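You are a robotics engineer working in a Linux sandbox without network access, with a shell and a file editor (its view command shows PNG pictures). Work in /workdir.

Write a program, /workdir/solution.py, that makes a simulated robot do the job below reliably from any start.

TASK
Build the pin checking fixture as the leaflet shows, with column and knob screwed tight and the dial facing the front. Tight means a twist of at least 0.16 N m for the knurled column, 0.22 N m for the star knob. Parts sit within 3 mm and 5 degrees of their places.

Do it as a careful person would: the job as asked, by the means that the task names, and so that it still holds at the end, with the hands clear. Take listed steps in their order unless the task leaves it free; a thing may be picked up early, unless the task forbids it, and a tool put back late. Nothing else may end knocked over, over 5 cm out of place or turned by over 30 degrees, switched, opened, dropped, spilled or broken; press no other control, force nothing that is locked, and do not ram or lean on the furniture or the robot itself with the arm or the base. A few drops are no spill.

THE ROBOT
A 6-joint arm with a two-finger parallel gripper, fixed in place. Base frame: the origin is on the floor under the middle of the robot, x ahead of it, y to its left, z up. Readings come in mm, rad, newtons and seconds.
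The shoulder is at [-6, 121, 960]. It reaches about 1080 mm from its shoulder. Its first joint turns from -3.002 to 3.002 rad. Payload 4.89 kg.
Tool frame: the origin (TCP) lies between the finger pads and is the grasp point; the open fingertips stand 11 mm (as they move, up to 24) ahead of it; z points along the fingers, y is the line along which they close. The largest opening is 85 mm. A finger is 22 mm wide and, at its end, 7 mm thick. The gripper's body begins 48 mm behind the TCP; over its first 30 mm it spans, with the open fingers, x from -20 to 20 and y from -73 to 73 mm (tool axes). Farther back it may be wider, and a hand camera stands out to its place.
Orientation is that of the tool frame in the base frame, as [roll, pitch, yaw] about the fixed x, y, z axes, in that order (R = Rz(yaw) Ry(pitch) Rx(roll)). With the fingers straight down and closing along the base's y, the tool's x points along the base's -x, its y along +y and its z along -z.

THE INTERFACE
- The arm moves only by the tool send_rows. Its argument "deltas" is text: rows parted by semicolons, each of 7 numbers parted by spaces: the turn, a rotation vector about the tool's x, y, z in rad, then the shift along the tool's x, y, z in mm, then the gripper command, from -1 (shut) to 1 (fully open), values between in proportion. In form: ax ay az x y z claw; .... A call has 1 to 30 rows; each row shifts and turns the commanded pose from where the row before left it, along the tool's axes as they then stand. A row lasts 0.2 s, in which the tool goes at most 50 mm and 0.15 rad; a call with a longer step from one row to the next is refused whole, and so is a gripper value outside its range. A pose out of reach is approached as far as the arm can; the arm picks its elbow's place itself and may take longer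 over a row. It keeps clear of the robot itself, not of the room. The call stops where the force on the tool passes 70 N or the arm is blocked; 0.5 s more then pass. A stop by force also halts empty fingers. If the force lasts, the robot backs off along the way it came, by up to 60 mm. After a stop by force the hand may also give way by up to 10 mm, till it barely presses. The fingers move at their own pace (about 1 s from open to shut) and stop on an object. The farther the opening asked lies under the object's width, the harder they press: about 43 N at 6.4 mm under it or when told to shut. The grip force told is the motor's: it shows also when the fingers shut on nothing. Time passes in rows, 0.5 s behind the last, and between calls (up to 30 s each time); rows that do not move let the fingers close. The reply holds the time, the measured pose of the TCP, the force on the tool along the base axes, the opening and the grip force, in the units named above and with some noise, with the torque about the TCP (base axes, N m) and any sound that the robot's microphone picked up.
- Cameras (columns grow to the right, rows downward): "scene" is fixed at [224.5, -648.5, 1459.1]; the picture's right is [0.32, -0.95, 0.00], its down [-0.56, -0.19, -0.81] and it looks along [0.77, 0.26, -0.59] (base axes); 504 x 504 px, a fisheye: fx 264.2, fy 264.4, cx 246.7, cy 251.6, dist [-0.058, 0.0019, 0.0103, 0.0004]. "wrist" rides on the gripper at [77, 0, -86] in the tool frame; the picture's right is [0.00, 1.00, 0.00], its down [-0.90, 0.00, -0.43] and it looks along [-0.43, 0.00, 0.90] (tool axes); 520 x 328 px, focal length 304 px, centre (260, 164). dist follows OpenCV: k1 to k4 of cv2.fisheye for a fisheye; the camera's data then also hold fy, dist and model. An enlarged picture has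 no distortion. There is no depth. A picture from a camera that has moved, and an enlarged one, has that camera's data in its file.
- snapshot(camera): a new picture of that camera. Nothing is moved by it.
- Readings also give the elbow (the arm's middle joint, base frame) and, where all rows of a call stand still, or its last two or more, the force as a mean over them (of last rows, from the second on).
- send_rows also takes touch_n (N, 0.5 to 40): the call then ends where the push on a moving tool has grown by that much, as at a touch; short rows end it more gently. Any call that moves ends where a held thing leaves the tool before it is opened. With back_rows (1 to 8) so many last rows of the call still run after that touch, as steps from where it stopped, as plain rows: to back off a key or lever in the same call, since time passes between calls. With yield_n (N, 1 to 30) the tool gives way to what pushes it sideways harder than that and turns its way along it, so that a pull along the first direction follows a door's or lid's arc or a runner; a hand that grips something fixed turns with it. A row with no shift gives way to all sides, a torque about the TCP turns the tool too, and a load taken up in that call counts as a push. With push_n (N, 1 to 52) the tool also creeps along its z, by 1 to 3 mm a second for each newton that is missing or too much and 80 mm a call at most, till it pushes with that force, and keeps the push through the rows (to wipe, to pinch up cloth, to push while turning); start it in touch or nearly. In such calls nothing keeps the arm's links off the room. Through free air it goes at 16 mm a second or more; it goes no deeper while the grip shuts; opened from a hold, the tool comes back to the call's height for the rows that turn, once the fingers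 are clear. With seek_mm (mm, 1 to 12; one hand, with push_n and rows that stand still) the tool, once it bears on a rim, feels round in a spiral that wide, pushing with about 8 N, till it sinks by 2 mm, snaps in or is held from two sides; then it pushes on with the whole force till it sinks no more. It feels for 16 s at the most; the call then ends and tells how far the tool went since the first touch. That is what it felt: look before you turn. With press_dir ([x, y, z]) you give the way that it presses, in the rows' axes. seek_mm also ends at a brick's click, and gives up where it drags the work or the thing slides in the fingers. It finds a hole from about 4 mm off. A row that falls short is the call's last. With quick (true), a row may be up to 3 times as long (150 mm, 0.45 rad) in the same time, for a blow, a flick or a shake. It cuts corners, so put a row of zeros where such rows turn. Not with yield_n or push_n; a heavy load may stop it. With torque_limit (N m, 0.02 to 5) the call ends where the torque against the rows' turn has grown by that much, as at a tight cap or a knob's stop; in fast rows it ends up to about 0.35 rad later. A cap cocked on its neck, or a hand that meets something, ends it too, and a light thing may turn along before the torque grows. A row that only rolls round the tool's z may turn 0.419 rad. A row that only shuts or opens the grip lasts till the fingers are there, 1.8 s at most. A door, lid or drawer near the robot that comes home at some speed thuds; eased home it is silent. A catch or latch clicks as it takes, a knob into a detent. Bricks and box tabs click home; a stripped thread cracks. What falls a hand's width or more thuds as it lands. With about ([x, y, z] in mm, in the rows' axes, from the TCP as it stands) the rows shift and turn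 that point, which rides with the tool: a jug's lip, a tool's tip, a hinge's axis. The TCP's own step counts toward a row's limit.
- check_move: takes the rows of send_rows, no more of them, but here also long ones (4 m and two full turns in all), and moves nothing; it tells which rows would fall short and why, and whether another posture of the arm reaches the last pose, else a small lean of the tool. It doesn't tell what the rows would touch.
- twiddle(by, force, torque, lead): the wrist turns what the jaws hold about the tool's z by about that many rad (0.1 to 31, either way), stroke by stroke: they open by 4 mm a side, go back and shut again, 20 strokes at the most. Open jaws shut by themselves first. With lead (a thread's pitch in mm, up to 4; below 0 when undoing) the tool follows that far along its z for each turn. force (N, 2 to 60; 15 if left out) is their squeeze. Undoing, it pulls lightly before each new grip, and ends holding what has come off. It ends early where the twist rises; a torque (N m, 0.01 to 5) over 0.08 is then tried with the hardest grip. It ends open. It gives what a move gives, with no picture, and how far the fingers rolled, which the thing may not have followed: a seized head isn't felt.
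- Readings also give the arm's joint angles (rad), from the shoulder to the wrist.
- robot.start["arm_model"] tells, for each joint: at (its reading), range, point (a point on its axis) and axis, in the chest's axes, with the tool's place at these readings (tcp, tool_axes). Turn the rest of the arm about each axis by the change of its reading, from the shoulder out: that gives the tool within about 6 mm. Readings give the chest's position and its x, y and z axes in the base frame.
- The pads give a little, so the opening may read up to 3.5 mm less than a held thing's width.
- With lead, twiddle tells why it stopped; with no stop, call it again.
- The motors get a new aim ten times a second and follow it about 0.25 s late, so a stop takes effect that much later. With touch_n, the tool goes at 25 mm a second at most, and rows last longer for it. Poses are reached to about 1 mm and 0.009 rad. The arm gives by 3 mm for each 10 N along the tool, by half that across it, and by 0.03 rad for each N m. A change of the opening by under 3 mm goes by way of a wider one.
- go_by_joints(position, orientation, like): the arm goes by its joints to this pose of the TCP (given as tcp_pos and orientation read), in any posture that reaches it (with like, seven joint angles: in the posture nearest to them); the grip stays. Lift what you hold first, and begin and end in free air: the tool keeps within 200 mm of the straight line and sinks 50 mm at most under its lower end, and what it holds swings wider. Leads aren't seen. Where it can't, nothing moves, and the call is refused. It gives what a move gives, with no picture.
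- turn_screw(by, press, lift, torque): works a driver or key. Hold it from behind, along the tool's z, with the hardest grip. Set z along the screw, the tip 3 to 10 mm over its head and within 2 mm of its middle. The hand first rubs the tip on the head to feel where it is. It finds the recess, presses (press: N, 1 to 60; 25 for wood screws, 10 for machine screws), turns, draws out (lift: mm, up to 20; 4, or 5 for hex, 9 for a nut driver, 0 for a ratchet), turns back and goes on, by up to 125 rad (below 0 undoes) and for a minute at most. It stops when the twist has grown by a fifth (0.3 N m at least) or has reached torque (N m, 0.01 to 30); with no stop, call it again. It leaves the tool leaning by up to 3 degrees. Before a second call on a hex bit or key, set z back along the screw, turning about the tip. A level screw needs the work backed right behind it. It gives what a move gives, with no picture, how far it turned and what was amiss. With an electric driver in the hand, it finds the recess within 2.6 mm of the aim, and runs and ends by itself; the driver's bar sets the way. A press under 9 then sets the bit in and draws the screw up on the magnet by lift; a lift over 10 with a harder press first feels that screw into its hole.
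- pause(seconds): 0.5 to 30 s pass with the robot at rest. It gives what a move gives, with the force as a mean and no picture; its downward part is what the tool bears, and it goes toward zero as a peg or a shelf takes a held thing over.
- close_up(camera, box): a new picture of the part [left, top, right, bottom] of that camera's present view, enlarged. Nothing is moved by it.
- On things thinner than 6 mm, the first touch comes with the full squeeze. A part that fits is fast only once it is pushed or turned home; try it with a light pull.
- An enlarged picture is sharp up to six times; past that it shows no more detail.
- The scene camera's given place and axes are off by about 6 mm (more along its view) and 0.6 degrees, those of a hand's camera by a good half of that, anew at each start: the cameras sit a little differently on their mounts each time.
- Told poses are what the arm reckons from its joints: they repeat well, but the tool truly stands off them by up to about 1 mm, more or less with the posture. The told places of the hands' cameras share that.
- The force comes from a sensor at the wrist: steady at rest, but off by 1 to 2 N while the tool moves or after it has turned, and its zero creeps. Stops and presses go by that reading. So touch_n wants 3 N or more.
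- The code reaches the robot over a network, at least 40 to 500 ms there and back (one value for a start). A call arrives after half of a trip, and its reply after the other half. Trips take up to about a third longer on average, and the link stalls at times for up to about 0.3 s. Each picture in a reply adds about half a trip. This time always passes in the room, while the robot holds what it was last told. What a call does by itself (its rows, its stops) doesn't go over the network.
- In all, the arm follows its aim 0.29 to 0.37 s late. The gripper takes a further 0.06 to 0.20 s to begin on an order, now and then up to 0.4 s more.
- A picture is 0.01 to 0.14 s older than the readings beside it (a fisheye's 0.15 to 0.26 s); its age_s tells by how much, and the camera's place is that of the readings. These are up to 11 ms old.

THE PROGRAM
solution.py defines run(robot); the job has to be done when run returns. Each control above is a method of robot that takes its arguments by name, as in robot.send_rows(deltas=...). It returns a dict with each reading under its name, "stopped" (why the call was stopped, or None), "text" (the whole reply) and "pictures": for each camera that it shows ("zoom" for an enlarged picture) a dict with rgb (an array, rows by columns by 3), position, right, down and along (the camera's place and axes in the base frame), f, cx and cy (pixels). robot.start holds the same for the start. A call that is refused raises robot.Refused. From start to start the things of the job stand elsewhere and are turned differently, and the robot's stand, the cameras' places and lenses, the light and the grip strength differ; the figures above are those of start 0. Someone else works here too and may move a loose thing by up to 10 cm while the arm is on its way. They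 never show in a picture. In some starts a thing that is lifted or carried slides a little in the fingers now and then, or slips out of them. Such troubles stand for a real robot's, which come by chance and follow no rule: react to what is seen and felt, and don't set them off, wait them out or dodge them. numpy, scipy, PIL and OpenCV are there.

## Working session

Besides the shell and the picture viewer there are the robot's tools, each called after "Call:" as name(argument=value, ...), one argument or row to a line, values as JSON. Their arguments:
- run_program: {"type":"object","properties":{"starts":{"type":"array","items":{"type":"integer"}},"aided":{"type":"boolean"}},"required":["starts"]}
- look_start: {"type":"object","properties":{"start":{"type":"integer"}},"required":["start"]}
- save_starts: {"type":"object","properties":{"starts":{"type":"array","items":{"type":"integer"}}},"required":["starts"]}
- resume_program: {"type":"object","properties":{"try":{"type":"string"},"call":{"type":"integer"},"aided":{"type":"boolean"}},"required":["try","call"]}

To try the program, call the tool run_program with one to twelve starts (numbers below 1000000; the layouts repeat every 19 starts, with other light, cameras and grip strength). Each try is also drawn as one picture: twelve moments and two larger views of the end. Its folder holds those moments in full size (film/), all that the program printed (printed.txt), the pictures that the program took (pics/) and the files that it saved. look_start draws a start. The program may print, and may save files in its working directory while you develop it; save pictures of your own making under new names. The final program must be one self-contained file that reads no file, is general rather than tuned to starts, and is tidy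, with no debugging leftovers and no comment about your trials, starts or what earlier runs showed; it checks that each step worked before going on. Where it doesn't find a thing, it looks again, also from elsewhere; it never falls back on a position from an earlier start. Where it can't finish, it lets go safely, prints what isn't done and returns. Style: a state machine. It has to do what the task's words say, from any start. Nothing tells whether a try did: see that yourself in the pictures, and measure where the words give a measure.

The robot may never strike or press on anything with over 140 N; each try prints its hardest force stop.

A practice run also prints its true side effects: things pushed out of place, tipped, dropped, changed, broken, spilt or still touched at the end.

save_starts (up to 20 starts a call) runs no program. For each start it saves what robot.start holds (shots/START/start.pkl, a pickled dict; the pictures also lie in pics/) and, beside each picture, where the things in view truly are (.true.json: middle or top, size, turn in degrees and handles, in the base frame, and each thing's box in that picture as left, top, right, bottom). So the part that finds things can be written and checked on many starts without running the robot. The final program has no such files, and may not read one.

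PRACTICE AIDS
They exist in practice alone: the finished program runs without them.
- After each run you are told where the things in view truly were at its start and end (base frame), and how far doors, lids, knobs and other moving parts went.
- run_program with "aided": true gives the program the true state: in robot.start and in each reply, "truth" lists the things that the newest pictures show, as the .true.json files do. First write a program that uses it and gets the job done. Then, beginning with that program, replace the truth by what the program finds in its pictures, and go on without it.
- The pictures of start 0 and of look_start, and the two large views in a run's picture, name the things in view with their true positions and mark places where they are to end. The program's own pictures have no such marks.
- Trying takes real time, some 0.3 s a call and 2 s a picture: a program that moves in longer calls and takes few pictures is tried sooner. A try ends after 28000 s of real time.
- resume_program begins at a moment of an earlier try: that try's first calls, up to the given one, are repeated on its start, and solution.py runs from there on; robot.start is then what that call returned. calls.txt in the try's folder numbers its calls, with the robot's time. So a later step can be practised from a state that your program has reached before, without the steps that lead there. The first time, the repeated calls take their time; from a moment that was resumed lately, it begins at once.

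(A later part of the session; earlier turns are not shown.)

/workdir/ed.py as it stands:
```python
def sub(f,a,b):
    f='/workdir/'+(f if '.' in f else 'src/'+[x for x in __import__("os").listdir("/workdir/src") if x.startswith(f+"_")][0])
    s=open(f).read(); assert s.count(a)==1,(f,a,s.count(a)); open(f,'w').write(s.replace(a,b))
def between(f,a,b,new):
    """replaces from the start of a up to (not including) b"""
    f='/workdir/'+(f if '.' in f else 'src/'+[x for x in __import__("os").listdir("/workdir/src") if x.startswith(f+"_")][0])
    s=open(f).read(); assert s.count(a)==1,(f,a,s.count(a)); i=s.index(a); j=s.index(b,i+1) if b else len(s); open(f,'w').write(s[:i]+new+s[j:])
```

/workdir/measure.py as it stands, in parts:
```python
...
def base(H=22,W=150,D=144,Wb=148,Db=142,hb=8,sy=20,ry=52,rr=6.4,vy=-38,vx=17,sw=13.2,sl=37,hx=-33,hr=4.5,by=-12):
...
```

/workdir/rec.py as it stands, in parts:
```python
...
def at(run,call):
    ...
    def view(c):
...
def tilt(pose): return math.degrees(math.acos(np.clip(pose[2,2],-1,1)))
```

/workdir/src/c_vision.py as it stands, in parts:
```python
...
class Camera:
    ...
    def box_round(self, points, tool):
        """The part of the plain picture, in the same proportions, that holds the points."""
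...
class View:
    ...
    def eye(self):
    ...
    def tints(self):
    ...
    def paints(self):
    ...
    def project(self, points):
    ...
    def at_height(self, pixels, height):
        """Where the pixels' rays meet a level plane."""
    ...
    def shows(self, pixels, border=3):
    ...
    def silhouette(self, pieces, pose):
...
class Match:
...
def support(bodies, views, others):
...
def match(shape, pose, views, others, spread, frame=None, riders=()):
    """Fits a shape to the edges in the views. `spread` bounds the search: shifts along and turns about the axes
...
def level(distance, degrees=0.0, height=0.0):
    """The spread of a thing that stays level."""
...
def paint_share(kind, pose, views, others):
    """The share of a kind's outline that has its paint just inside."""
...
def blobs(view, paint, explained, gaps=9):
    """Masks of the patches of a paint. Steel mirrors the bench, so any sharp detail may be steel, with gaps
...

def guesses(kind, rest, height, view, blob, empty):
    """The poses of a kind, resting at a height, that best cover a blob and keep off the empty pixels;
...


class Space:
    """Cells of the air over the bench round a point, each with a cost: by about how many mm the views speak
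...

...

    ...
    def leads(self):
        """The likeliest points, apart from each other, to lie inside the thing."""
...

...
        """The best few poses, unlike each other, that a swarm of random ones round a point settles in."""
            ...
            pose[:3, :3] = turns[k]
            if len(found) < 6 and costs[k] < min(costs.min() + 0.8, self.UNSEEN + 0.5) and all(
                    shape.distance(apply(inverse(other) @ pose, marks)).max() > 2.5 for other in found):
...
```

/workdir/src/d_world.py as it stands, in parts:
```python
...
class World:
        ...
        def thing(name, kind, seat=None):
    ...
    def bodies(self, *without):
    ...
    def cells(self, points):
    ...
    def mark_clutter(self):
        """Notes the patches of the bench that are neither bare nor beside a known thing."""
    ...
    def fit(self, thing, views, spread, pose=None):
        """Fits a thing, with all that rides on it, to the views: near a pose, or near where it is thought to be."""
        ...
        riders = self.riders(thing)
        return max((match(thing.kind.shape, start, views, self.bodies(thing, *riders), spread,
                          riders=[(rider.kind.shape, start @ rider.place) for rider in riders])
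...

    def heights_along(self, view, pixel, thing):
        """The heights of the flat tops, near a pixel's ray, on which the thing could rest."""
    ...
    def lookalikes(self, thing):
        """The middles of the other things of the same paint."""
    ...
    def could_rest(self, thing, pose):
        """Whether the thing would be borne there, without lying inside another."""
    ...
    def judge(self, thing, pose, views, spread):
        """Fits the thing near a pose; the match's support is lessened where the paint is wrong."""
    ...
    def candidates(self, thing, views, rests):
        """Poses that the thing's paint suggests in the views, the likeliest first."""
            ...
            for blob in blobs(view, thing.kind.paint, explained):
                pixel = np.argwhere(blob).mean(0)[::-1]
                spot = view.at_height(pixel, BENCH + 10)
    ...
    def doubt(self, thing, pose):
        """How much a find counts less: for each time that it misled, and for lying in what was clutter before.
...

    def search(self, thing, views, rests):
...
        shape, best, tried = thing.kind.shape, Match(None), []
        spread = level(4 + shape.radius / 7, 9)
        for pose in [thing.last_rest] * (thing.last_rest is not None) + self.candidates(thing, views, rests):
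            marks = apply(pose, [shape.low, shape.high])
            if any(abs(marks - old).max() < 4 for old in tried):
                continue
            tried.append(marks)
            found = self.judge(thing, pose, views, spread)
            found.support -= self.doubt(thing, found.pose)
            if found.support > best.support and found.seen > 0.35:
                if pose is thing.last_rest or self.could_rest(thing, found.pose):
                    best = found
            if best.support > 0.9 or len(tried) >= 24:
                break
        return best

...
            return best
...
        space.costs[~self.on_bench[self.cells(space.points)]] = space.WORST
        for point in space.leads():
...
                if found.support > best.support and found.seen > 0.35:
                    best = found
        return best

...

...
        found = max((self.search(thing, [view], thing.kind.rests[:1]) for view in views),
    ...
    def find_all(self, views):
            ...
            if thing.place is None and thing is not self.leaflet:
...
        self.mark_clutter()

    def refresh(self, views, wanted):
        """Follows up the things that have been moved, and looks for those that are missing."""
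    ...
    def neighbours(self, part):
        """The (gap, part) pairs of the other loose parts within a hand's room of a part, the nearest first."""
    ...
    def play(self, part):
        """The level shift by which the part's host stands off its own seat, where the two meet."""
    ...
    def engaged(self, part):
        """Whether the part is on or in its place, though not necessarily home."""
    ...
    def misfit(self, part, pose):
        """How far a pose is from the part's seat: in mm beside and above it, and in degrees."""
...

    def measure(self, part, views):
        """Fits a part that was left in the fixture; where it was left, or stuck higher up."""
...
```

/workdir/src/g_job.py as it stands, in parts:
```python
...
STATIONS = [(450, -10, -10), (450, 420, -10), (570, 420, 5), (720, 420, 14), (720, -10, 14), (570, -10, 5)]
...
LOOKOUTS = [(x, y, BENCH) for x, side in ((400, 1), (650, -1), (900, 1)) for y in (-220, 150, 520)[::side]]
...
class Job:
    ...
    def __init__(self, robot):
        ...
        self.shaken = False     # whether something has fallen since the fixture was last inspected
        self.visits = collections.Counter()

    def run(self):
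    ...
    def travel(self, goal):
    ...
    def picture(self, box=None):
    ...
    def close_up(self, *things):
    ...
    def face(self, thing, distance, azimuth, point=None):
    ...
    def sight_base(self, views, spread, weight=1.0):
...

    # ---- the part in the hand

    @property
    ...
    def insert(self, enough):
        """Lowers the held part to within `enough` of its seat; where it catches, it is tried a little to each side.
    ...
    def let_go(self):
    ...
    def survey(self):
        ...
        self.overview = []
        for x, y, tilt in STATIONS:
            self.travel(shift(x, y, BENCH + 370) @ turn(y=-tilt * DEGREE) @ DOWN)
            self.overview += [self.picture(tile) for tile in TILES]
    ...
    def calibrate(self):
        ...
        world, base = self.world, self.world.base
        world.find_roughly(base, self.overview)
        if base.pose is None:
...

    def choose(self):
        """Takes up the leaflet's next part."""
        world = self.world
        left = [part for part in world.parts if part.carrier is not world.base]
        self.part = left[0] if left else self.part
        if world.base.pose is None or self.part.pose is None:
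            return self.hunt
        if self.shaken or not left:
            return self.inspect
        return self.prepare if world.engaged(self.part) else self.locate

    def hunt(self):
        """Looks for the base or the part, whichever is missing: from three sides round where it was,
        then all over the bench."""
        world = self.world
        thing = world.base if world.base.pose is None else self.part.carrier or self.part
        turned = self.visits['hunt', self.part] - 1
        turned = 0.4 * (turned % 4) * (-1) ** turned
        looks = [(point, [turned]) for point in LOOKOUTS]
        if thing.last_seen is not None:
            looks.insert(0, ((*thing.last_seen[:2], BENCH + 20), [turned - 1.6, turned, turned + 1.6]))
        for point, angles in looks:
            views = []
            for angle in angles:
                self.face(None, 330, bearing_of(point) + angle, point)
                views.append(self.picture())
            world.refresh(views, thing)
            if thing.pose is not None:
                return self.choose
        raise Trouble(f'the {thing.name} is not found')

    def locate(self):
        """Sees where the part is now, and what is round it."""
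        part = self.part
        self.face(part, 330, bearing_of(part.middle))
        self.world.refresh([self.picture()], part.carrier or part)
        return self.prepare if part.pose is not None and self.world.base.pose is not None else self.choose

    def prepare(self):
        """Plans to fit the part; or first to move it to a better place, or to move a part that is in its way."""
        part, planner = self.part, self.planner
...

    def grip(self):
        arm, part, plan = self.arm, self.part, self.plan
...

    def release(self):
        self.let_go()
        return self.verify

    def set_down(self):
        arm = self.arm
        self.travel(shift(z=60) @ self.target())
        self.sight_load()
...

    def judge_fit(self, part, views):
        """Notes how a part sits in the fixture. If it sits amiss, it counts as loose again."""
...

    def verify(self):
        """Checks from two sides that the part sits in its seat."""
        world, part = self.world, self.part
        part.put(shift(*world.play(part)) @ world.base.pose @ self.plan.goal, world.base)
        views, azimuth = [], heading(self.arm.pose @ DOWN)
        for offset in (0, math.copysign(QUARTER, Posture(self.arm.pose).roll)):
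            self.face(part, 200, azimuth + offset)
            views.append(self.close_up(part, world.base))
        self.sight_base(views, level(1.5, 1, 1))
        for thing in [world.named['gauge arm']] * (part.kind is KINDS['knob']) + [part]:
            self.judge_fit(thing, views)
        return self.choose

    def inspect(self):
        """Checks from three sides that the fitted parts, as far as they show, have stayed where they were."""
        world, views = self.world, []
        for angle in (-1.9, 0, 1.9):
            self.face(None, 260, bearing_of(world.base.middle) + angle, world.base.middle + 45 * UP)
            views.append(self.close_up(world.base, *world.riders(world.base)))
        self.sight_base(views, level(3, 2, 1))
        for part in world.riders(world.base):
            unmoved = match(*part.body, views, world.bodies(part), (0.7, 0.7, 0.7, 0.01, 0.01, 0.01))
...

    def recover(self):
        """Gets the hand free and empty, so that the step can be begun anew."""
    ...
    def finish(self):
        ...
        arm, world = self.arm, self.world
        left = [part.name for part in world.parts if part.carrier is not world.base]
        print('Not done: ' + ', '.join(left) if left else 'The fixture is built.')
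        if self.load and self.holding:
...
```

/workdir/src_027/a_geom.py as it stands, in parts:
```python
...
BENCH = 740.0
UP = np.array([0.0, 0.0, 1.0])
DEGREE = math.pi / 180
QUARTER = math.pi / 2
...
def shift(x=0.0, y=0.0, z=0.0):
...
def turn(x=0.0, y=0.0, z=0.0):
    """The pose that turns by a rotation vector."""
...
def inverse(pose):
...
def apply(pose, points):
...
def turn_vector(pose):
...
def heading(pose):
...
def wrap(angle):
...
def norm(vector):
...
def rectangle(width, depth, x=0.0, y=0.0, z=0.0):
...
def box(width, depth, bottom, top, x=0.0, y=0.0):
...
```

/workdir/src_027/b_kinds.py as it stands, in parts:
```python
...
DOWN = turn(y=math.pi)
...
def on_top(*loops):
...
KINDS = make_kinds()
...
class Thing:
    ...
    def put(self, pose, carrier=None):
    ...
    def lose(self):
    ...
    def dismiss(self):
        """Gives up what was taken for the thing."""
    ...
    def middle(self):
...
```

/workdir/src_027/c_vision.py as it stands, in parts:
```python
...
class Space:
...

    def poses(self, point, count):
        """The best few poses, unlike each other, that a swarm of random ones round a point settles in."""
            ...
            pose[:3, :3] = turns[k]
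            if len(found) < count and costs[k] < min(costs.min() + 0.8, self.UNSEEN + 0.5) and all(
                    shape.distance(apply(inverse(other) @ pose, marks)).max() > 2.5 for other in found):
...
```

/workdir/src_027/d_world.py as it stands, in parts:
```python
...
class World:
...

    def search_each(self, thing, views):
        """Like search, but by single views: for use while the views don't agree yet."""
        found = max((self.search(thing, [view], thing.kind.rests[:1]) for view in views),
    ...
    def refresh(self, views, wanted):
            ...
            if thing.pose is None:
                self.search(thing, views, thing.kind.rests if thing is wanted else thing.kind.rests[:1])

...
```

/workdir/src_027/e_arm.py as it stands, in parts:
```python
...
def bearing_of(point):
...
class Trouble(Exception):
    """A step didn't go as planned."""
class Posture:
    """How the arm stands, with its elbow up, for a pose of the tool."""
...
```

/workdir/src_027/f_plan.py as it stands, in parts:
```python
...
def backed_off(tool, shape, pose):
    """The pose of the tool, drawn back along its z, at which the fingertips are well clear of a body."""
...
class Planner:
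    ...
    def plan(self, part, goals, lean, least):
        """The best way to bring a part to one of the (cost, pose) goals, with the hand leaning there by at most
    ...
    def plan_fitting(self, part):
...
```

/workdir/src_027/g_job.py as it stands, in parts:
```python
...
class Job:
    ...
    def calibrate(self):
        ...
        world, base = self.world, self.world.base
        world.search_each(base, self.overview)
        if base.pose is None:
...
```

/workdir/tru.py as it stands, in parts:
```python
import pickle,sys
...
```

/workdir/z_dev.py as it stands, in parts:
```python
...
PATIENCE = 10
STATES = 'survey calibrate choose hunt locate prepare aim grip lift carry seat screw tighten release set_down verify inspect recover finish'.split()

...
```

```bash
cd /workdir; rm -rf src_027; cp -r src src_027; python - <<'E'
from ed import sub, between
# ---- world
between('d','    def search(self, thing, views, rests):','    def search_each(', '''    def search(self, thing, views, rests):
        """The best match of a thing anywhere in the views, resting in one of the given ways."""
        shape, best, tried = thing.kind.shape, Match(None), []
        spread = level(4 + shape.radius / 7, 9)
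        for pose in [thing.last_rest] * (thing.last_rest is not None) + self.candidates(thing, views, rests):
            marks = apply(pose, [shape.low, shape.high])
            if any(abs(marks - old).max() < 4 for old in tried):
                continue
            tried.append(marks)
            found = self.judge(thing, pose, views, spread)
            found.support -= self.doubt(thing, found.pose)
            if found.support > best.support and found.seen > 0.35:
                if pose is thing.last_rest or self.could_rest(thing, found.pose):
                    best = found
            if best.support > 0.9 or len(tried) >= 24:
                break
        return best

    def discover(self, part, views, centre, reach):
        """The best match of a part within reach of a point, however it lies. Its usual ways to rest go first."""
        best = self.search(part, views, part.kind.rests)
        if best.support > 0.88:
            return best
        space = Space(part.kind, views, self.bodies(part), centre, reach)
        space.costs[~self.on_bench[self.cells(space.points)]] = space.WORST
        for point in space.leads():
            for pose in space.poses(point):
                found = self.fit(part, views, (3, 3, 3, 0.1, 0.1, 0.1), pose)
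                found = self.judge(part, found.pose, views, (1.5, 1.5, 1.5, 0.05, 0.05, 0.05))
                found.support -= self.doubt(part, found.pose) + 0.04
                if found.support > best.support and found.seen > 0.35:
                    best = found
        return best

    def find(self, thing, views):
        """Notes the pose of a thing if the views show it standing as usual."""
        found = self.search(thing, views, thing.kind.rests[:1])
        thing.pose = found.pose if found.support > 0.6 else None

''')
sub('d','''    def search_each(self, thing, views):
        """Like search, but by single views: for use while the views don't agree yet."""''','''    def find_roughly(self, thing, views):
        """Like find, but by single views: for use while the views don't agree yet."""''')
sub('d','''                self.search(thing, views, thing.kind.rests[:1])
        self.mark_clutter()''','''                self.find(thing, views)
        self.mark_clutter()''')
sub('d','''                self.search(thing, views, thing.kind.rests if thing is wanted else thing.kind.rests[:1])''','''                self.find(thing, views)''')
sub('g','world.search_each(base','world.find_roughly(base')
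sub('c','''    def poses(self, point, count):''','''    def poses(self, point):''')
sub('c','len(found) < count and','len(found) < 6 and')
E
cat > t_disc.py <<'E'
from rec import *
from dev import draw
ims=[]
CASES=[('027_start14','knurled column',189,3,230),('027_start14','knurled column',229,2,70),('027_start12','brass bush',407,3,230),('027_start12','brass bush',400,2,45),('027_start16','right vee block',76,2,50),('026_start2','thick washer',363,3,230),('027_start8','thick washer',314,3,230),('027_start26','end stop',107,3,230),('027_start14','left vee block',46,3,230)]
for run,name,c,n,reach in CASES:
    job,views,truth=at(run,c); w=job.world; th=w.named[name]; V=views(c,n); th.false_leads=[]
    t=truth(name,V[-1].call,w.lookalikes(th)); centre=np.array(t['centre'])+([40,30,0] if reach>100 else [4,3,2])
    th.carrier=th.place=None; t0=time.time()
    f=w.discover(th,V,centre,reach)
    if f.pose is None: print(run,name,'none'); continue
    th.pose=f.pose
    print(run,name,'%.1fs s=%.2f'%(time.time()-t0,f.support),th.middle-t['centre'],'tilt %.0f/%d'%(tilt(f.pose),t['tilt']))
E
cat dev.py | head -30; OMP_NUM_THREADS=1 python t_disc.py
```

```text
import glob,pickle,time,sys,os
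for f in sorted(glob.glob('/workdir/src/[a-y]_*.py'))+['/workdir/z_dev.py']: exec(compile(open(f).read(),f,'exec'))
from mont import mont
cv2.setNumThreads(1)
np.set_printoptions(precision=2,suppress=True,linewidth=170)
def sv(s): return pickle.load(open(f'/workdir/runs/{"007" if s<10 else "008"}_start{s}/survey.pkl','rb'))
def draw(v,bodies,im=None,col=(0,255,0),others=()):
    im=v.image[:,:,::-1].astype(np.uint8).copy() if im is None else im
    for e in edges_of(bodies,[v],list(others),0):
        for a in np.round(v.project(e.points)).astype(int): im[a[1],a[0]]=col
    return im
def old_survey(s):
    pics=sv(s)
    def tool(p): T=shift(*p['tcp']); T[:3,:3]=p['R']; return T
    cam=Camera(pics[0],tool(pics[0])); views=[View(cam,p,tool(p),85) for p in pics]; cam.learn_tint(views)
    return views,list({(t['name'],tuple(t['centre'])):t for p in pics for t in p['truth']}.values())
027_start14 knurled column 5.1s s=0.80 [ 0.48 -0.82  0.43] tilt 76/78
027_start14 knurled column 4.3s s=0.84 [ 0.69 -0.91  0.09] tilt 78/78
027_start12 brass bush 1.3s s=0.80 [ 0.46 -1.01  0.  ] tilt 90/90
027_start12 brass bush 0.1s s=0.96 [ 0.09 -0.78  0.  ] tilt 90/90
027_start16 right vee block 1.0s s=0.95 [-0.59  0.97 -0.  ] tilt 0/0
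026_start2 thick washer 5.1s s=0.81 [-1.12 -0.66  0.37] tilt 170/177
027_start8 thick washer 0.4s s=1.00 [0.75 1.16 0.5 ] tilt 0/180
027_start26 end stop 0.1s s=0.96 [-0.31 -0.3   0.26] tilt 0/0
027_start14 left vee block 0.5s s=0.97 [ 0.5  -0.7  -0.33] tilt 0/0
```

```bash
cd /workdir; python - <<'E'
from ed import sub, between
sub('d','''        for pose in [thing.last_rest] * (thing.last_rest is not None) + self.candidates(thing, views, rests):''',
'''        known = [pose for pose in (thing.pose, thing.last_rest) if pose is not None]
        for k, pose in enumerate(known + self.candidates(thing, views, rests)):''')
sub('d','''            if found.support > best.support and found.seen > 0.35:
                if pose is thing.last_rest or self.could_rest(thing, found.pose):
                    best = found
''','''            if found.support > best.support and found.seen > 0.35 and (k < len(known) or self.could_rest(thing, found.pose)):
                best = found
''')
between('d','        return max((match(thing.kind.shape, start, views','    def heights_along','''        finds = [match(thing.kind.shape, start, views, self.bodies(thing, *riders), spread,
                       riders=[(rider.kind.shape, start @ rider.place) for rider in riders])
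                 for start in [pose] + [pose @ double for double in thing.kind.doubles]]
        return max(finds, key=lambda found: found.support + 0.02 * (found is finds[0]))

''')
sub('d','''    def measure(self, part, views):''','''    def sits_well(self, part, pose):
        beside, above, degrees = self.misfit(part, pose)
        return beside < part.kind.tolerance and above < 2.8 and degrees < 4.5

    def measure(self, part, views):''')

between('g','    def choose(self):','    def grip(self):','''    def choose(self):
        """Takes up the leaflet's next part."""
        world = self.world
        left = [part for part in world.parts if part.carrier is not world.base]
        self.part = left[0] if left else self.part
        if world.base.pose is None or self.part.pose is None:
            return self.hunt
        if self.shaken or not left:
            return self.inspect
        return self.prepare if self.part.examined or world.engaged(self.part) else self.locate

    def hunt(self):
        """Looks for the base or the part, whichever is missing: from three sides round where it was,
        then all over the bench."""
        world, best = self.world, Match(None)
        thing = world.base if world.base.pose is None else self.part.carrier or self.part
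        turned = self.visits['hunt', self.part] - 1
        turned = 0.4 * (turned % 4) * (-1) ** turned
        looks = [(point, [turned]) for point in LOOKOUTS]
        if thing.last_seen is not None:
            looks.insert(0, ((*thing.last_seen[:2], BENCH + 20), [turned - 1.6, turned, turned + 1.6]))
        for point, angles in looks:
            views = []
            for angle in angles:
                self.face(None, 330, bearing_of(point) + angle, point)
                views.append(self.picture())
            world.refresh(views, thing)
            if thing.pose is not None:
                return self.examine if thing is self.part else self.choose
            if thing is self.part:
                best = max(best, world.discover(thing, views, np.array(point), 230), key=lambda found: found.support)
                self.trace('lead', best.support, best.pose is not None and best.pose[:3, 3])
            if best.support > 0.7:
                break
        if best.support < 0.45:
            if thing is not self.part and thing is not world.base:
                self.part.carrier = self.part.place = None
            raise Trouble(f'the {thing.name} is not found')
        thing.pose = best.pose
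        return self.examine

    def examine(self):
        """Finds out from three sides, close up, how the part lies."""
        world, part, views = self.world, self.part, []
        point, reach = part.middle, part.kind.shape.radius + 22
        for angle in (-2.1, 0, 2.1):
            self.face(part, 175 + reach, bearing_of(point) + angle)
            views.append(self.picture(self.camera.box_round(point + box(reach, reach, -reach, reach), self.arm.pose)))
        found = world.discover(part, views, point, reach)
        self.trace('examine', found.support, found.pose is not None and found.pose[:3, 2:].T.ravel())
        if found.support < 0.58:
            part.dismiss()
            raise Trouble('it is not where it was seen')
        part.put(found.pose, world.base if world.sits_well(part, found.pose) and not part.kind.torque else None)
        part.examined = True
        return self.choose

    def locate(self):
        """Sees where the part is now, and what is round it."""
        part = self.part
        self.face(part, 330, bearing_of(part.middle))
        self.world.refresh([self.picture()], part.carrier or part)
        return self.prepare if part.pose is not None and self.world.base.pose is not None else self.choose

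    def prepare(self):
        """Plans to fit the part; or first to move it to a better place, or to move a part that is in its way."""
        world, part, planner = self.world, self.part, self.planner
        near = world.neighbours(part)
        in_the_way = [other for gap, other in near if gap < 3 and other.middle[2] > part.middle[2] + 5
                      and apply(other.pose, other.kind.shape.points)[:, 2].min() > BENCH + 5]
        self.plan = None if in_the_way else planner.plan_fitting(part) or planner.plan_moving(part)
        for other in in_the_way or [other for _, other in near]:
            if not self.plan:
                self.part, self.plan = other, planner.plan_moving(other)
        if self.plan:
            return self.aim
        self.part = part
        if not part.examined:
            return self.examine
        if world.engaged(part):
            part.put(part.pose, world.base)
            self.amiss.add(part)
        else:
            part.dismiss()
        raise Trouble('there is no way to grip it')

    def aim(self):
        """Measures the part closely from two sides, ending over it."""
        part, shape = self.part, self.part.kind.shape
        over = backed_off(part.pose @ self.plan.hold, shape, part.pose)
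        self.face(part, 190 + shape.radius, heading(over @ DOWN) + math.copysign(QUARTER, Posture(over).roll))
        views = [self.close_up(part)]
        self.travel(over)
        views.append(self.close_up(part))
        found = self.world.fit(part, views, level(4, 10, 1.5))
        self.trace('aim', found)
        clear = min(support([(shape, found.pose)], [view], self.world.bodies(part))[0] for view in views) > 0.45
        if not part.examined and not (clear and found.support > 0.7):
            return self.examine
        if not clear:
            part.dismiss()
            raise Trouble('it is not where it was seen')
        as_planned = norm(turn_vector(inverse(part.pose) @ found.pose)) < 15 * DEGREE
        part.pose = found.pose
        return self.grip if as_planned else self.prepare

''')
between('g','    def release(self):','    def set_down(self):','''    def release(self):
        world, part = self.world, self.part
        self.let_go()
        part.put(shift(*world.play(part) - part.kind.drop * UP) @ world.base.pose @ self.plan.goal, world.base)
        return self.verify

''')
between('g','    def judge_fit(self, part, views):','    def recover(self):','''    def verify(self):
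        """Checks that the part sits in its seat; after the knob, also that the arm hasn't turned with it."""
        self.check_fit(*[self.world.named['gauge arm']] * (self.part.kind is KINDS['knob']), self.part)
        return self.choose

    def inspect(self):
        """Checks from three sides that the fitted parts, as far as they show, have stayed where they were."""
        world, views = self.world, []
        for angle in (-1.9, 0, 1.9):
            self.face(None, 260, bearing_of(world.base.middle) + angle, world.base.middle + 45 * UP)
            views.append(self.close_up(world.base, *world.riders(world.base)))
        self.sight_base(views, level(3, 2, 1))
        for part in world.riders(world.base):
            unmoved = match(*part.body, views, world.bodies(part), (0.7, 0.7, 0.7, 0.01, 0.01, 0.01))
            self.trace('inspect', unmoved, part)
            if unmoved.support < 0.6 and unmoved.seen > 0.35 and part not in self.amiss:
                self.check_fit(part)
        self.shaken = False
        return self.finish if len(world.riders(world.base)) == len(world.parts) else self.choose

''')
sub('g','''    # ---- the part in the hand
''','''    def check_fit(self, *parts):
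        """Measures from two sides how parts sit in the fixture. One that sits amiss counts as loose again."""
        world, wide, close = self.world, [], []
        azimuth = heading(self.arm.pose @ DOWN)
        for offset in (0, math.copysign(QUARTER, Posture(self.arm.pose).roll)):
            self.face(parts[-1], 200, azimuth + offset)
            wide.append(self.close_up(*parts, world.base))
            close.append(self.close_up(*parts))
        self.sight_base(wide, level(1.5, 1, 1))
        for part in parts:
            found = world.measure(part, wide + close)
            beside, above, degrees = world.misfit(part, found.pose)
            self.trace('verify', found, part, 'misfit %.1f mm %.1f up %.1f deg' % (beside, above, degrees))
            if found.support < 0.45 and found.seen > 0.25:
                print(f'{part.name}: it is not seen in its place')
                part.lose()
            elif world.sits_well(part, found.pose):
                part.put(found.pose, world.base)
            else:
                print(f'{part.name}: it sits {math.hypot(beside, above):.1f} mm and {degrees:.1f} degrees off its place')
                part.put(found.pose)

    # ---- the part in the hand
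''')
sub('g','''        self.visits = collections.Counter()
''','''        self.amiss = set()      # parts that sit badly in the fixture and can't be gripped there
        self.visits = collections.Counter()
''')
sub('g','''        left = [part.name for part in world.parts if part.carrier is not world.base]
''','''        left = [part.name for part in world.parts if part.carrier is not world.base or part in self.amiss]
''')
sub('z_dev.py',"hunt locate prepare","hunt examine locate prepare")
E
grep -n "examined" src/*.py; cat > t_vee.py <<'E'
from rec import *
import re
for d in sorted(glob.glob('runs/02[67]*')):
    run=os.path.basename(d); out=[]
    for l in open(d+'/trace.txt'):
        m=re.match(r'>> (aim|verify) (\w+ vee block) call (\d+)',l)
        if not m: continue
        c=int(m.group(3)); job,views,truth=at(run,c); w=job.world; th=w.named[m.group(2)]; V=views(c,2)
        t=truth(th.name,V[-1].call,[o.middle for o in w.parts[:2] if o is not th and o.pose is not None])
        if t is None or 10<t['tilt']<160: continue
        pose=truth_pose(th,t)
        a=match(th.kind.shape,pose,V,w.bodies(th),level(4,10,1.5)); b=match(th.kind.shape,pose@th.kind.doubles[0],V,w.bodies(th),level(4,10,1.5))
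        out.append('%s%.2f/%.2f%s'%(m.group(1)[0],a.support,b.support,'(FLIPPED)' if t['tilt']>160 else ''))
    print(run,*out)
E
OMP_NUM_THREADS=1 python t_vee.py
```

```text
src/b_kinds.py:137:    examined: bool = False      # whether it has been looked at from all round where it is
src/b_kinds.py:152:        self.carrier, self.examined = carrier, False
src/g_job.py:244:        return self.prepare if self.part.examined or world.engaged(self.part) else self.locate
src/g_job.py:289:        part.examined = True
src/g_job.py:312:        if not part.examined:
src/g_job.py:332:        if not part.examined and not (clear and found.support > 0.7):
026_start0 a0.97/0.84 v0.90/0.90 a0.83/0.78 v0.87/0.85
026_start1 a0.92/0.82 v0.91/0.87 a0.98/0.87 v0.96/0.93
026_start2 a0.84/0.80 v0.97/0.92 a0.86/0.82 v0.96/0.92
026_start4 a0.92/0.87 v0.90/0.85 a0.96/0.87 v0.93/0.90
026_start5 a0.85/0.84 v0.94/0.89 a0.98/0.86 v0.98/0.90
026_start7 a0.82/0.82 v0.94/0.91 a0.82/0.82 v0.96/0.92
027_start10 a0.83/0.77 a0.90/0.84 v0.86/0.92 a0.92/0.76 v0.85/0.92
027_start11 a0.82/0.84 v0.89/0.89 a0.83/0.78 v0.92/0.91
027_start12 a0.77/0.79 v0.89/0.89 a0.84/0.77 v0.84/0.92
027_start13 a0.94/0.79 v0.80/0.87 a0.93/0.83 v0.87/0.90
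027_start14 a0.81/0.81 a0.76/0.78 v0.89/0.92 a0.84/0.86 v0.89/0.89
027_start15 a0.87/0.79 v0.90/0.87 a0.88/0.86 v0.89/0.90
027_start16 a0.00/0.00 v0.00/0.00 a0.88/0.72 a0.87/0.79 a0.59/0.93(FLIPPED) v0.48/0.72(FLIPPED)
027_start17 a0.88/0.85 v0.92/0.90 a0.97/0.85 v0.95/0.90
027_start18 a0.77/0.80 v0.91/0.91 a0.81/0.80 v0.97/0.91
027_start26 a0.83/0.82 v0.94/0.90 a0.75/0.79 v0.96/0.90
027_start8 a0.86/0.81 v0.80/0.90 a0.97/0.87 v0.85/0.91
027_start9 a0.77/0.80 v0.92/0.88 a0.94/0.86 v0.95/0.87
```

```bash
cd /workdir; grep -E "^>> (aim|verify).*vee" runs/027_start16/trace.txt runs/027_start8/trace.txt runs/027_start14/trace.txt | cut -d: -f2- | tr '\n' ';'
```

```text
>> aim left vee block call 33 t=77;>> verify left vee block call 62 t=125;>> aim right vee block call 76 t=146;>> aim right vee block call 121 t=235;>> aim right vee block call 142 t=283;>> aim right vee block call 162 t=324;>> verify right vee block call 188 t=366;>> aim left vee block call 33 t=65;>> verify left vee block call 68 t=133;>> aim right vee block call 74 t=141;>> verify right vee block call 106 t=198;>> aim left vee block call 33 t=71;>> aim left vee block call 60 t=131;>> verify left vee block call 83 t=175;>> aim right vee block call 89 t=185;>> verify right vee block call 112 t=228;
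```

```bash
cd /workdir; C=4 S=0.75 python pv.py 027_start16 34 37 163 166 027_start8 34 37 69 71 027_start14 61 64 90 93
```

```text
(no output)
```

View /workdir/pics/d.png

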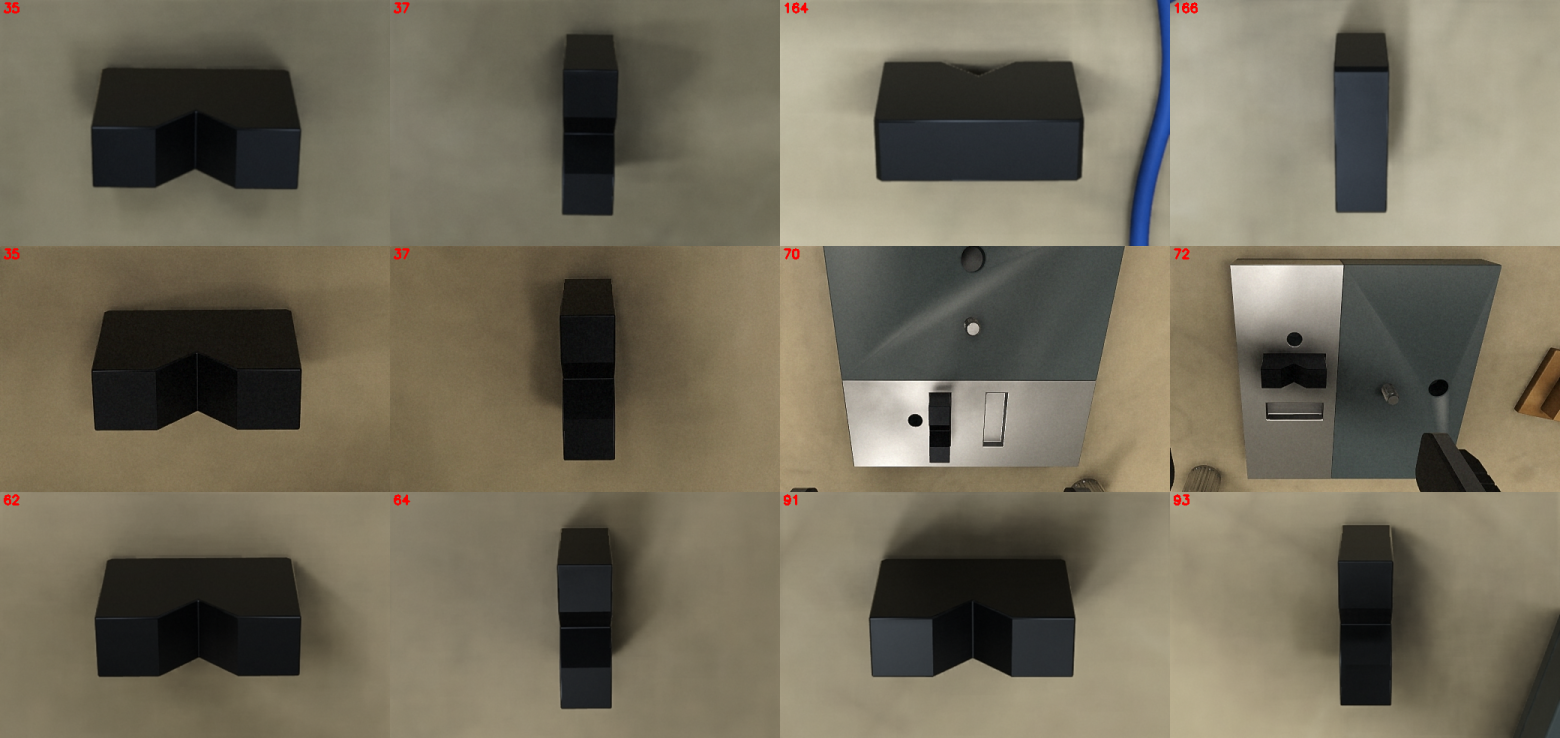

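```bash
cd /workdir; python - <<'E'
from ed import sub
sub('b',''' for s in (-1, 1)],
                on_top(rectangle(12, 0, 0, -7.2, 26), rectangle(12, 0, 0, 7.2, 26)))''',''' for s in (-1, 1)])''')
E
OMP_NUM_THREADS=1 python t_vee.py
```

```text
026_start0 a0.98/0.84 v0.94/0.90 a0.91/0.78 v0.93/0.85
026_start1 a0.93/0.82 v0.89/0.87 a0.98/0.87 v0.98/0.93
026_start2 a0.94/0.80 v0.99/0.92 a0.95/0.82 v0.97/0.92
026_start4 a0.97/0.87 v0.93/0.85 a0.98/0.87 v0.96/0.90
026_start5 a0.97/0.84 v0.92/0.89 a0.99/0.86 v0.98/0.90
026_start7 a0.92/0.82 v0.95/0.91 a0.94/0.82 v0.97/0.92
027_start10 a0.97/0.77 a0.97/0.84 v0.98/0.92 a0.92/0.76 v0.98/0.92
027_start11 a0.96/0.84 v0.97/0.89 a0.93/0.78 v0.98/0.91
027_start12 a0.90/0.79 v0.97/0.89 a0.92/0.77 v0.98/0.92
027_start13 a0.96/0.79 v0.94/0.87 a0.97/0.83 v0.96/0.90
027_start14 a0.94/0.81 a0.93/0.78 v0.95/0.92 a0.97/0.86 v0.98/0.89
027_start15 a0.93/0.79 v0.96/0.87 a0.96/0.86 v0.97/0.90
027_start16 a0.00/0.00 v0.00/0.00 a0.92/0.72 a0.96/0.79 a0.84/0.93(FLIPPED) v0.68/0.72(FLIPPED)
027_start17 a0.98/0.85 v0.94/0.90 a0.98/0.85 v0.97/0.90
027_start18 a0.92/0.80 v0.93/0.91 a0.92/0.80 v0.98/0.91
027_start26 a0.94/0.82 v0.94/0.90 a0.93/0.79 v0.95/0.90
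027_start8 a0.92/0.81 v0.95/0.90 a0.96/0.87 v0.95/0.91
027_start9 a0.93/0.80 v0.90/0.88 a0.99/0.86 v0.95/0.87
```

```bash
cd /workdir; cat > t_dial.py <<'E'
from rec import *
import re
for d in sorted(glob.glob('runs/02[67]*')):
    run=os.path.basename(d); out=[]
    for l in open(d+'/trace.txt'):
        m=re.match(r'>> (aim) (dial gauge) call (\d+)',l)
        if not m: continue
        c=int(m.group(3)); job,views,truth=at(run,c); w=job.world; th=w.named[m.group(2)]; V=views(c,2)
        t=truth(th.name,V[-1].call)
        if t is None or th.pose is None: continue
        def yaw(p): return math.degrees(math.atan2(p[1,2],p[0,2]))
        res=[w.fit(th,V,level(4,10,1.5),shift(*th.pose[:3,3])@turn(z=a*DEGREE)@shift(*-th.pose[:3,3])@th.pose) for a in (0,-5,5)]
        out.append('start %.1f '%((yaw(th.pose)-t['yaw']+45)%90-45)+' '.join('%.2f:%.1f'%(r.support,(yaw(r.pose)-t['yaw']+45)%90-45) for r in res))
    print(run,*out)
E
OMP_NUM_THREADS=1 python t_dial.py
```

```text
026_start0
026_start1
026_start2
026_start4
026_start5
026_start7
027_start10 start 0.2 0.89:-0.2 0.88:-0.2 0.89:-0.2
027_start11 start 0.7 0.77:0.2 0.78:0.3 0.78:0.3 start 0.0 0.75:0.0 0.75:0.0 0.75:0.0
027_start12
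027_start13 start 0.2 0.88:0.2 0.88:0.2 0.88:0.2
027_start14
027_start15 start -0.1 0.89:-0.6 0.89:-0.6 0.89:-0.6 start -0.0 0.81:-0.0 0.76:-5.2 0.75:-1.6
027_start16 start 1.0 0.83:-0.3 0.83:-0.3 0.83:-0.3
027_start17 start 0.2 0.86:0.3 0.87:0.3 0.87:0.3
027_start18 start -3.9 0.84:-0.4 0.71:-4.3 0.84:-0.4 start 0.0 0.92:0.1 0.76:-4.0 0.77:3.4
027_start26 start -0.5 0.88:-0.3 0.88:-0.3 0.88:-0.3 start 0.0 0.83:-0.5 0.83:-0.5 0.83:-0.5 start 8.0 0.79:-0.0 0.79:-0.0 0.79:-0.0 start -41.0 0.72:-40.9 0.72:-40.9 0.72:-40.8
027_start8 start 0.3 0.87:0.2 0.73:-4.3 0.88:0.2
027_start9 start -0.1 0.91:0.4 0.91:0.4 0.91:0.4
```

```bash
cd /workdir; python - <<'E'
from ed import sub
sub('b','''                           tolerance=2.9, mark=(0, 0, -35)),''','''                           doubles=[turn(y=5 * DEGREE), turn(y=-5 * DEGREE)], tolerance=2.9, mark=(0, 0, -35)),''')
E
cat t_find.py; C=4 S=0.7 python pv.py 027_start12 3 4 6 7 9 10 12 13 15 16 18 19; python tru.py 027_start12 base bush | head
```

```text
"""python t_find.py RUN...: survey detection against the truth in the run's log."""
from replay import *
from multiprocessing import Pool
def one(d):
    t0=time.time(); DevJob.use_truth=lambda s:None
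    class Done(BaseException): pass
    def stop(s): raise Stop
    Job.choose=stop
    cal=[]; DevJob.trace=lambda s,what,*m: cal.append(m[0])
    job=replay('runs/'+d); w=job.world
    truth=list({(t['name'],tuple(t['centre'])):t for _,_,r in job.robot.log for t in r.get('truth') or []}.values()); out=[]
    for th in w.things:
        c=[t for t in truth if t['name']==NAMES.get(th.name,th.name)]
        if th.pose is None: out.append(th.name+':none'+('' if c else '(unseen)')); continue
        if not c: out.append(th.name+':no truth '+str(th.middle.round())); continue
        t=min(c,key=lambda t:norm(th.middle-t['centre'])); dd=norm(th.middle-t['centre'])
        s=support([th.body],job.overview,w.bodies(th))[0]
        if dd>(15 if th is w.leaflet else 4) or s<.7: out.append('%s d=%.0f s=%.2f'%(th.name,dd,s))
    return '%s %.0fs cal %.2f %s '%(d,time.time()-t0,cal[0],brief(job.camera.correction))+' | '.join(out)
if __name__=='__main__':
    with Pool(2) as p:
        for r in p.imap(one,sys.argv[1:]): print(r,flush=True)
0 fixture base [539, 235, 759] -17 0
0 brass bush [711, 95, 751] 162 0
394 brass bush [701, 0, 750] 62 90
```

View /workdir/pics/d.png

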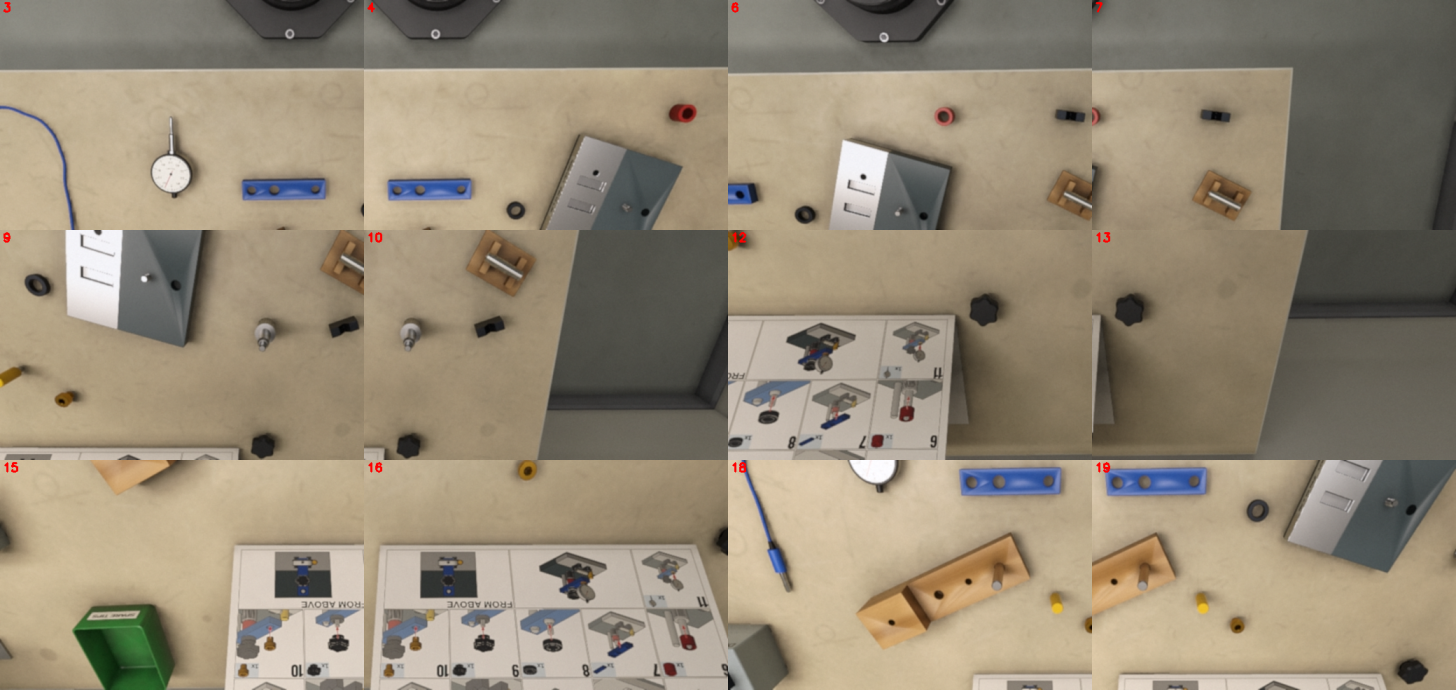

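```bash
cd /workdir; cat > dbg1.py <<'E'
from rec import *
job,views,truth=at('027_start12',52); w=job.world
V=views(21,12); print([v.call for v in V])
th=w.named['brass bush']; t=truth('brass bush',40); p=truth_pose(th,t); th.place=None
for v in V:
    px=v.project(apply(p,th.kind.shape.middle))
    if v.shows(px):
        m=v.silhouette(th.kind.shape.pieces,p); a,b=(v.tints[...,:2]-job.camera.bench_tint).transpose(2,0,1)
        print(v.call,px,m.sum(),v.paints['yellow'][m].mean(),np.percentile(a[m],[20,50,80]),np.percentile(b[m],[20,50,80]),[x.sum() for x in blobs(v,'yellow',None)])
f=w.judge(th,p,V,level(4,5)); print(f.support,w.fit(th,V,level(4,5),p).support,paint_share(th.kind,f.pose,V,w.bodies(th)))
print([c[:3,3] for c in w.candidates(th,V,th.kind.rests[:1])])
E
OMP_NUM_THREADS=1 python dbg1.py
```

```text
[24, 25, 27, 28, 30, 31, 33, 34, 36, 37, 39, 40]
30 [ 94.53 236.79] 505 0.6277227722772277 [0.07 0.24 0.3 ] [0.11 0.76 0.99] [np.int64(339), np.int64(505)]
37 [232.24  11.38] 680 0.7838235294117647 [0.16 0.2  0.22] [0.41 0.79 0.91] [np.int64(56), np.int64(61), np.int64(549)]
40 [204.78 235.2 ] 414 0.6473429951690821 [0.12 0.22 0.26] [0.23 0.7  0.93] [np.int64(268), np.int64(360)]
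0.6092715263366699 0.6092715263366699 0.7156862745098039
[array([712.57,  96.35, 740.  ]), array([717.43,  93.13, 740.  ]), array([714.55,  97.64, 740.  ]), array([715.65,  96.16, 740.  ]), array([714.14,  94.09, 740.  ])]
```

```bash
cd /workdir; python - <<'E'
from ed import sub, between
sub('d','thing.pose = found.pose if found.support > 0.6 else None','thing.pose = found.pose if found.support > 0.52 else None')
between('c','def guesses(','class Space','''def centroid(mask):
    return np.argwhere(mask).mean(0)[::-1]


def guesses(kind, rest, height, view, blob, empty):
    """The poses of a kind, resting at a height, that best cover a blob and keep off the empty pixels;
    with how well each covers it. Where the picture's border cuts the blob, the kind is slid out till both match."""
    pieces = kind.painted or kind.shape.pieces
    corners = apply(rest, np.vstack(pieces))
    middle = (corners.min(0) + corners.max(0)) / 2
    target = view.at_height(centroid(blob), height + middle[2])
    standing = abs(rest[2, 2]) > 0.99
    count = 1 if standing and kind.sides == 0 else 36 // (kind.sides if standing else 1)
    area, cut, found = blob.sum(), blob.sum() > blob[1:-1, 1:-1].sum(), []
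    for k in range(count):
        pose = shift(*target) @ turn(z=k * 10 * DEGREE) @ shift(*-middle) @ rest
        mask = view.silhouette(pieces, pose)
        if not 0.2 < area / max(np.count_nonzero(mask), 1) < 3:
            if k > 1 and not found:
                break
            continue
        for _ in range(3 * cut):
            pose = shift(*1.5 * (target - view.at_height(centroid(mask | blob & ~mask.any()), target[2]))) @ pose
            mask = view.silhouette(pieces, pose)
        overlap = np.count_nonzero(mask & blob) / np.count_nonzero(mask | blob)
        whole = view.silhouette(kind.shape.pieces, pose) if kind.painted else mask
        found.append((overlap - 2 * bool(kind.painted) * (empty & whole).sum() / max(whole.sum(), 1), overlap, pose))
    return [(overlap, pose) for _, overlap, pose in sorted(found, key=lambda f: -f[0])[:4] if overlap > 0.25]


''')
sub('c','''def centroid(mask):
    return np.argwhere(mask).mean(0)[::-1]
''','''def centroid(mask):
    moments = cv2.moments(mask.view(np.uint8))
    return np.array([moments['m10'], moments['m01']]) / max(moments['m00'], 1)
''')
sub('c','centroid(mask | blob & ~mask.any())','centroid(mask)')
sub('d','pixel = np.argwhere(blob).mean(0)[::-1]','pixel = centroid(blob)')
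sub('g','''        for x, y, tilt in STATIONS:
            self.travel(shift(x, y, BENCH + 370) @ turn(y=-tilt * DEGREE) @ DOWN)''','''        aside = 35 * ((self.visits['survey', None] - 1) % 3)
        for x, y, tilt in STATIONS:
            self.travel(shift(x + aside / 2, y - aside, BENCH + 370) @ turn(y=-tilt * DEGREE) @ DOWN)''')
E
cat > dbg1.py <<'E'
from rec import *
for d in sorted(glob.glob('runs/02[67]*')):
    run=os.path.basename(d)
    job,views,truth=at(run,60); w=job.world; job.camera.correction=np.eye(4); V=views(0,12); t=truth('base',19)
    for th in w.things: 
        if not th.carrier: th.place=None
        th.last_rest=None
    t0=time.time(); F=[w.search(w.base,[v],w.base.kind.rests) for v in V]; dt=time.time()-t0
    F=sorted([f for f in F if f.pose is not None],key=lambda f:-f.support*f.seen)[:4]
    print(run,'%.1fs'%dt,['%.2f*%.2f d%.0f y%.0f'%(f.support,f.seen,norm(f.pose[:2,3]-t['centre'][:2]),wrap(heading(f.pose)-t['yaw']*DEGREE)/DEGREE) for f in F])
E
OMP_NUM_THREADS=1 python dbg1.py
```

```text
026_start0 1.4s ['0.80*1.00 d8 y0', '0.74*1.00 d7 y-0']
026_start1 1.7s ['0.70*0.95 d7 y-0', '0.68*0.96 d3 y-0', '0.76*0.58 d5 y-0', '0.69*0.56 d6 y0']
026_start2 1.2s ['0.84*1.00 d5 y0', '0.78*1.00 d5 y0', '0.65*0.43 d5 y1', '0.43*0.43 d7 y1']
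026_start4 1.7s ['0.64*0.91 d2 y0', '0.32*0.47 d750 y-64', '0.15*0.98 d5 y0']
026_start5 1.9s ['0.70*0.72 d5 y1', '0.52*0.81 d4 y0', '0.39*0.87 d4 y0', '0.71*0.46 d10 y0']
026_start7 1.4s ['0.67*0.75 d7 y-0', '0.58*0.80 d7 y-0', '0.71*0.40 d58 y-179', '0.62*0.41 d55 y180']
027_start10 0.8s ['0.97*0.97 d2 y-0', '0.49*1.00 d2 y0']
027_start11 1.3s ['0.69*0.97 d7 y1', '0.63*0.89 d1 y0']
027_start12 1.4s ['0.49*0.73 d4 y1', '0.44*0.64 d11 y7', '0.23*0.76 d19 y-14', '0.27*0.62 d41 y38']
027_start13 1.1s ['0.91*0.97 d6 y0', '0.90*0.63 d6 y0', '0.88*0.63 d5 y-0']
027_start14 1.1s ['0.99*0.99 d2 y-0', '0.79*0.97 d0 y-0', '0.14*0.36 d2 y-0']
027_start15 2.2s ['0.89*0.91 d7 y0', '0.77*0.97 d4 y0', '0.43*0.36 d617 y-172', '0.31*0.45 d627 y-100']
027_start16 1.1s ['0.76*1.00 d5 y0', '0.57*1.00 d5 y0', '0.39*0.76 d704 y-89']
027_start17 1.7s ['0.97*0.85 d4 y-1', '0.96*0.54 d4 y-1', '0.35*0.81 d701 y-170', '0.25*0.67 d4 y-1']
027_start18 1.7s ['0.84*0.97 d3 y-0', '0.71*0.98 d1 y-0', '0.37*0.51 d657 y99']
027_start26 0.9s ['0.97*0.82 d2 y-1', '0.95*0.83 d3 y-0', '0.97*0.81 d2 y-1', '0.81*0.81 d4 y-1']
027_start8 1.1s ['0.97*1.00 d2 y0', '0.94*0.83 d2 y0', '0.41*0.70 d859 y66']
027_start9 1.8s ['0.80*0.64 d4 y-0', '0.77*0.63 d3 y-0', '0.64*0.35 d65 y180', '0.23*0.71 d1 y-0']
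```

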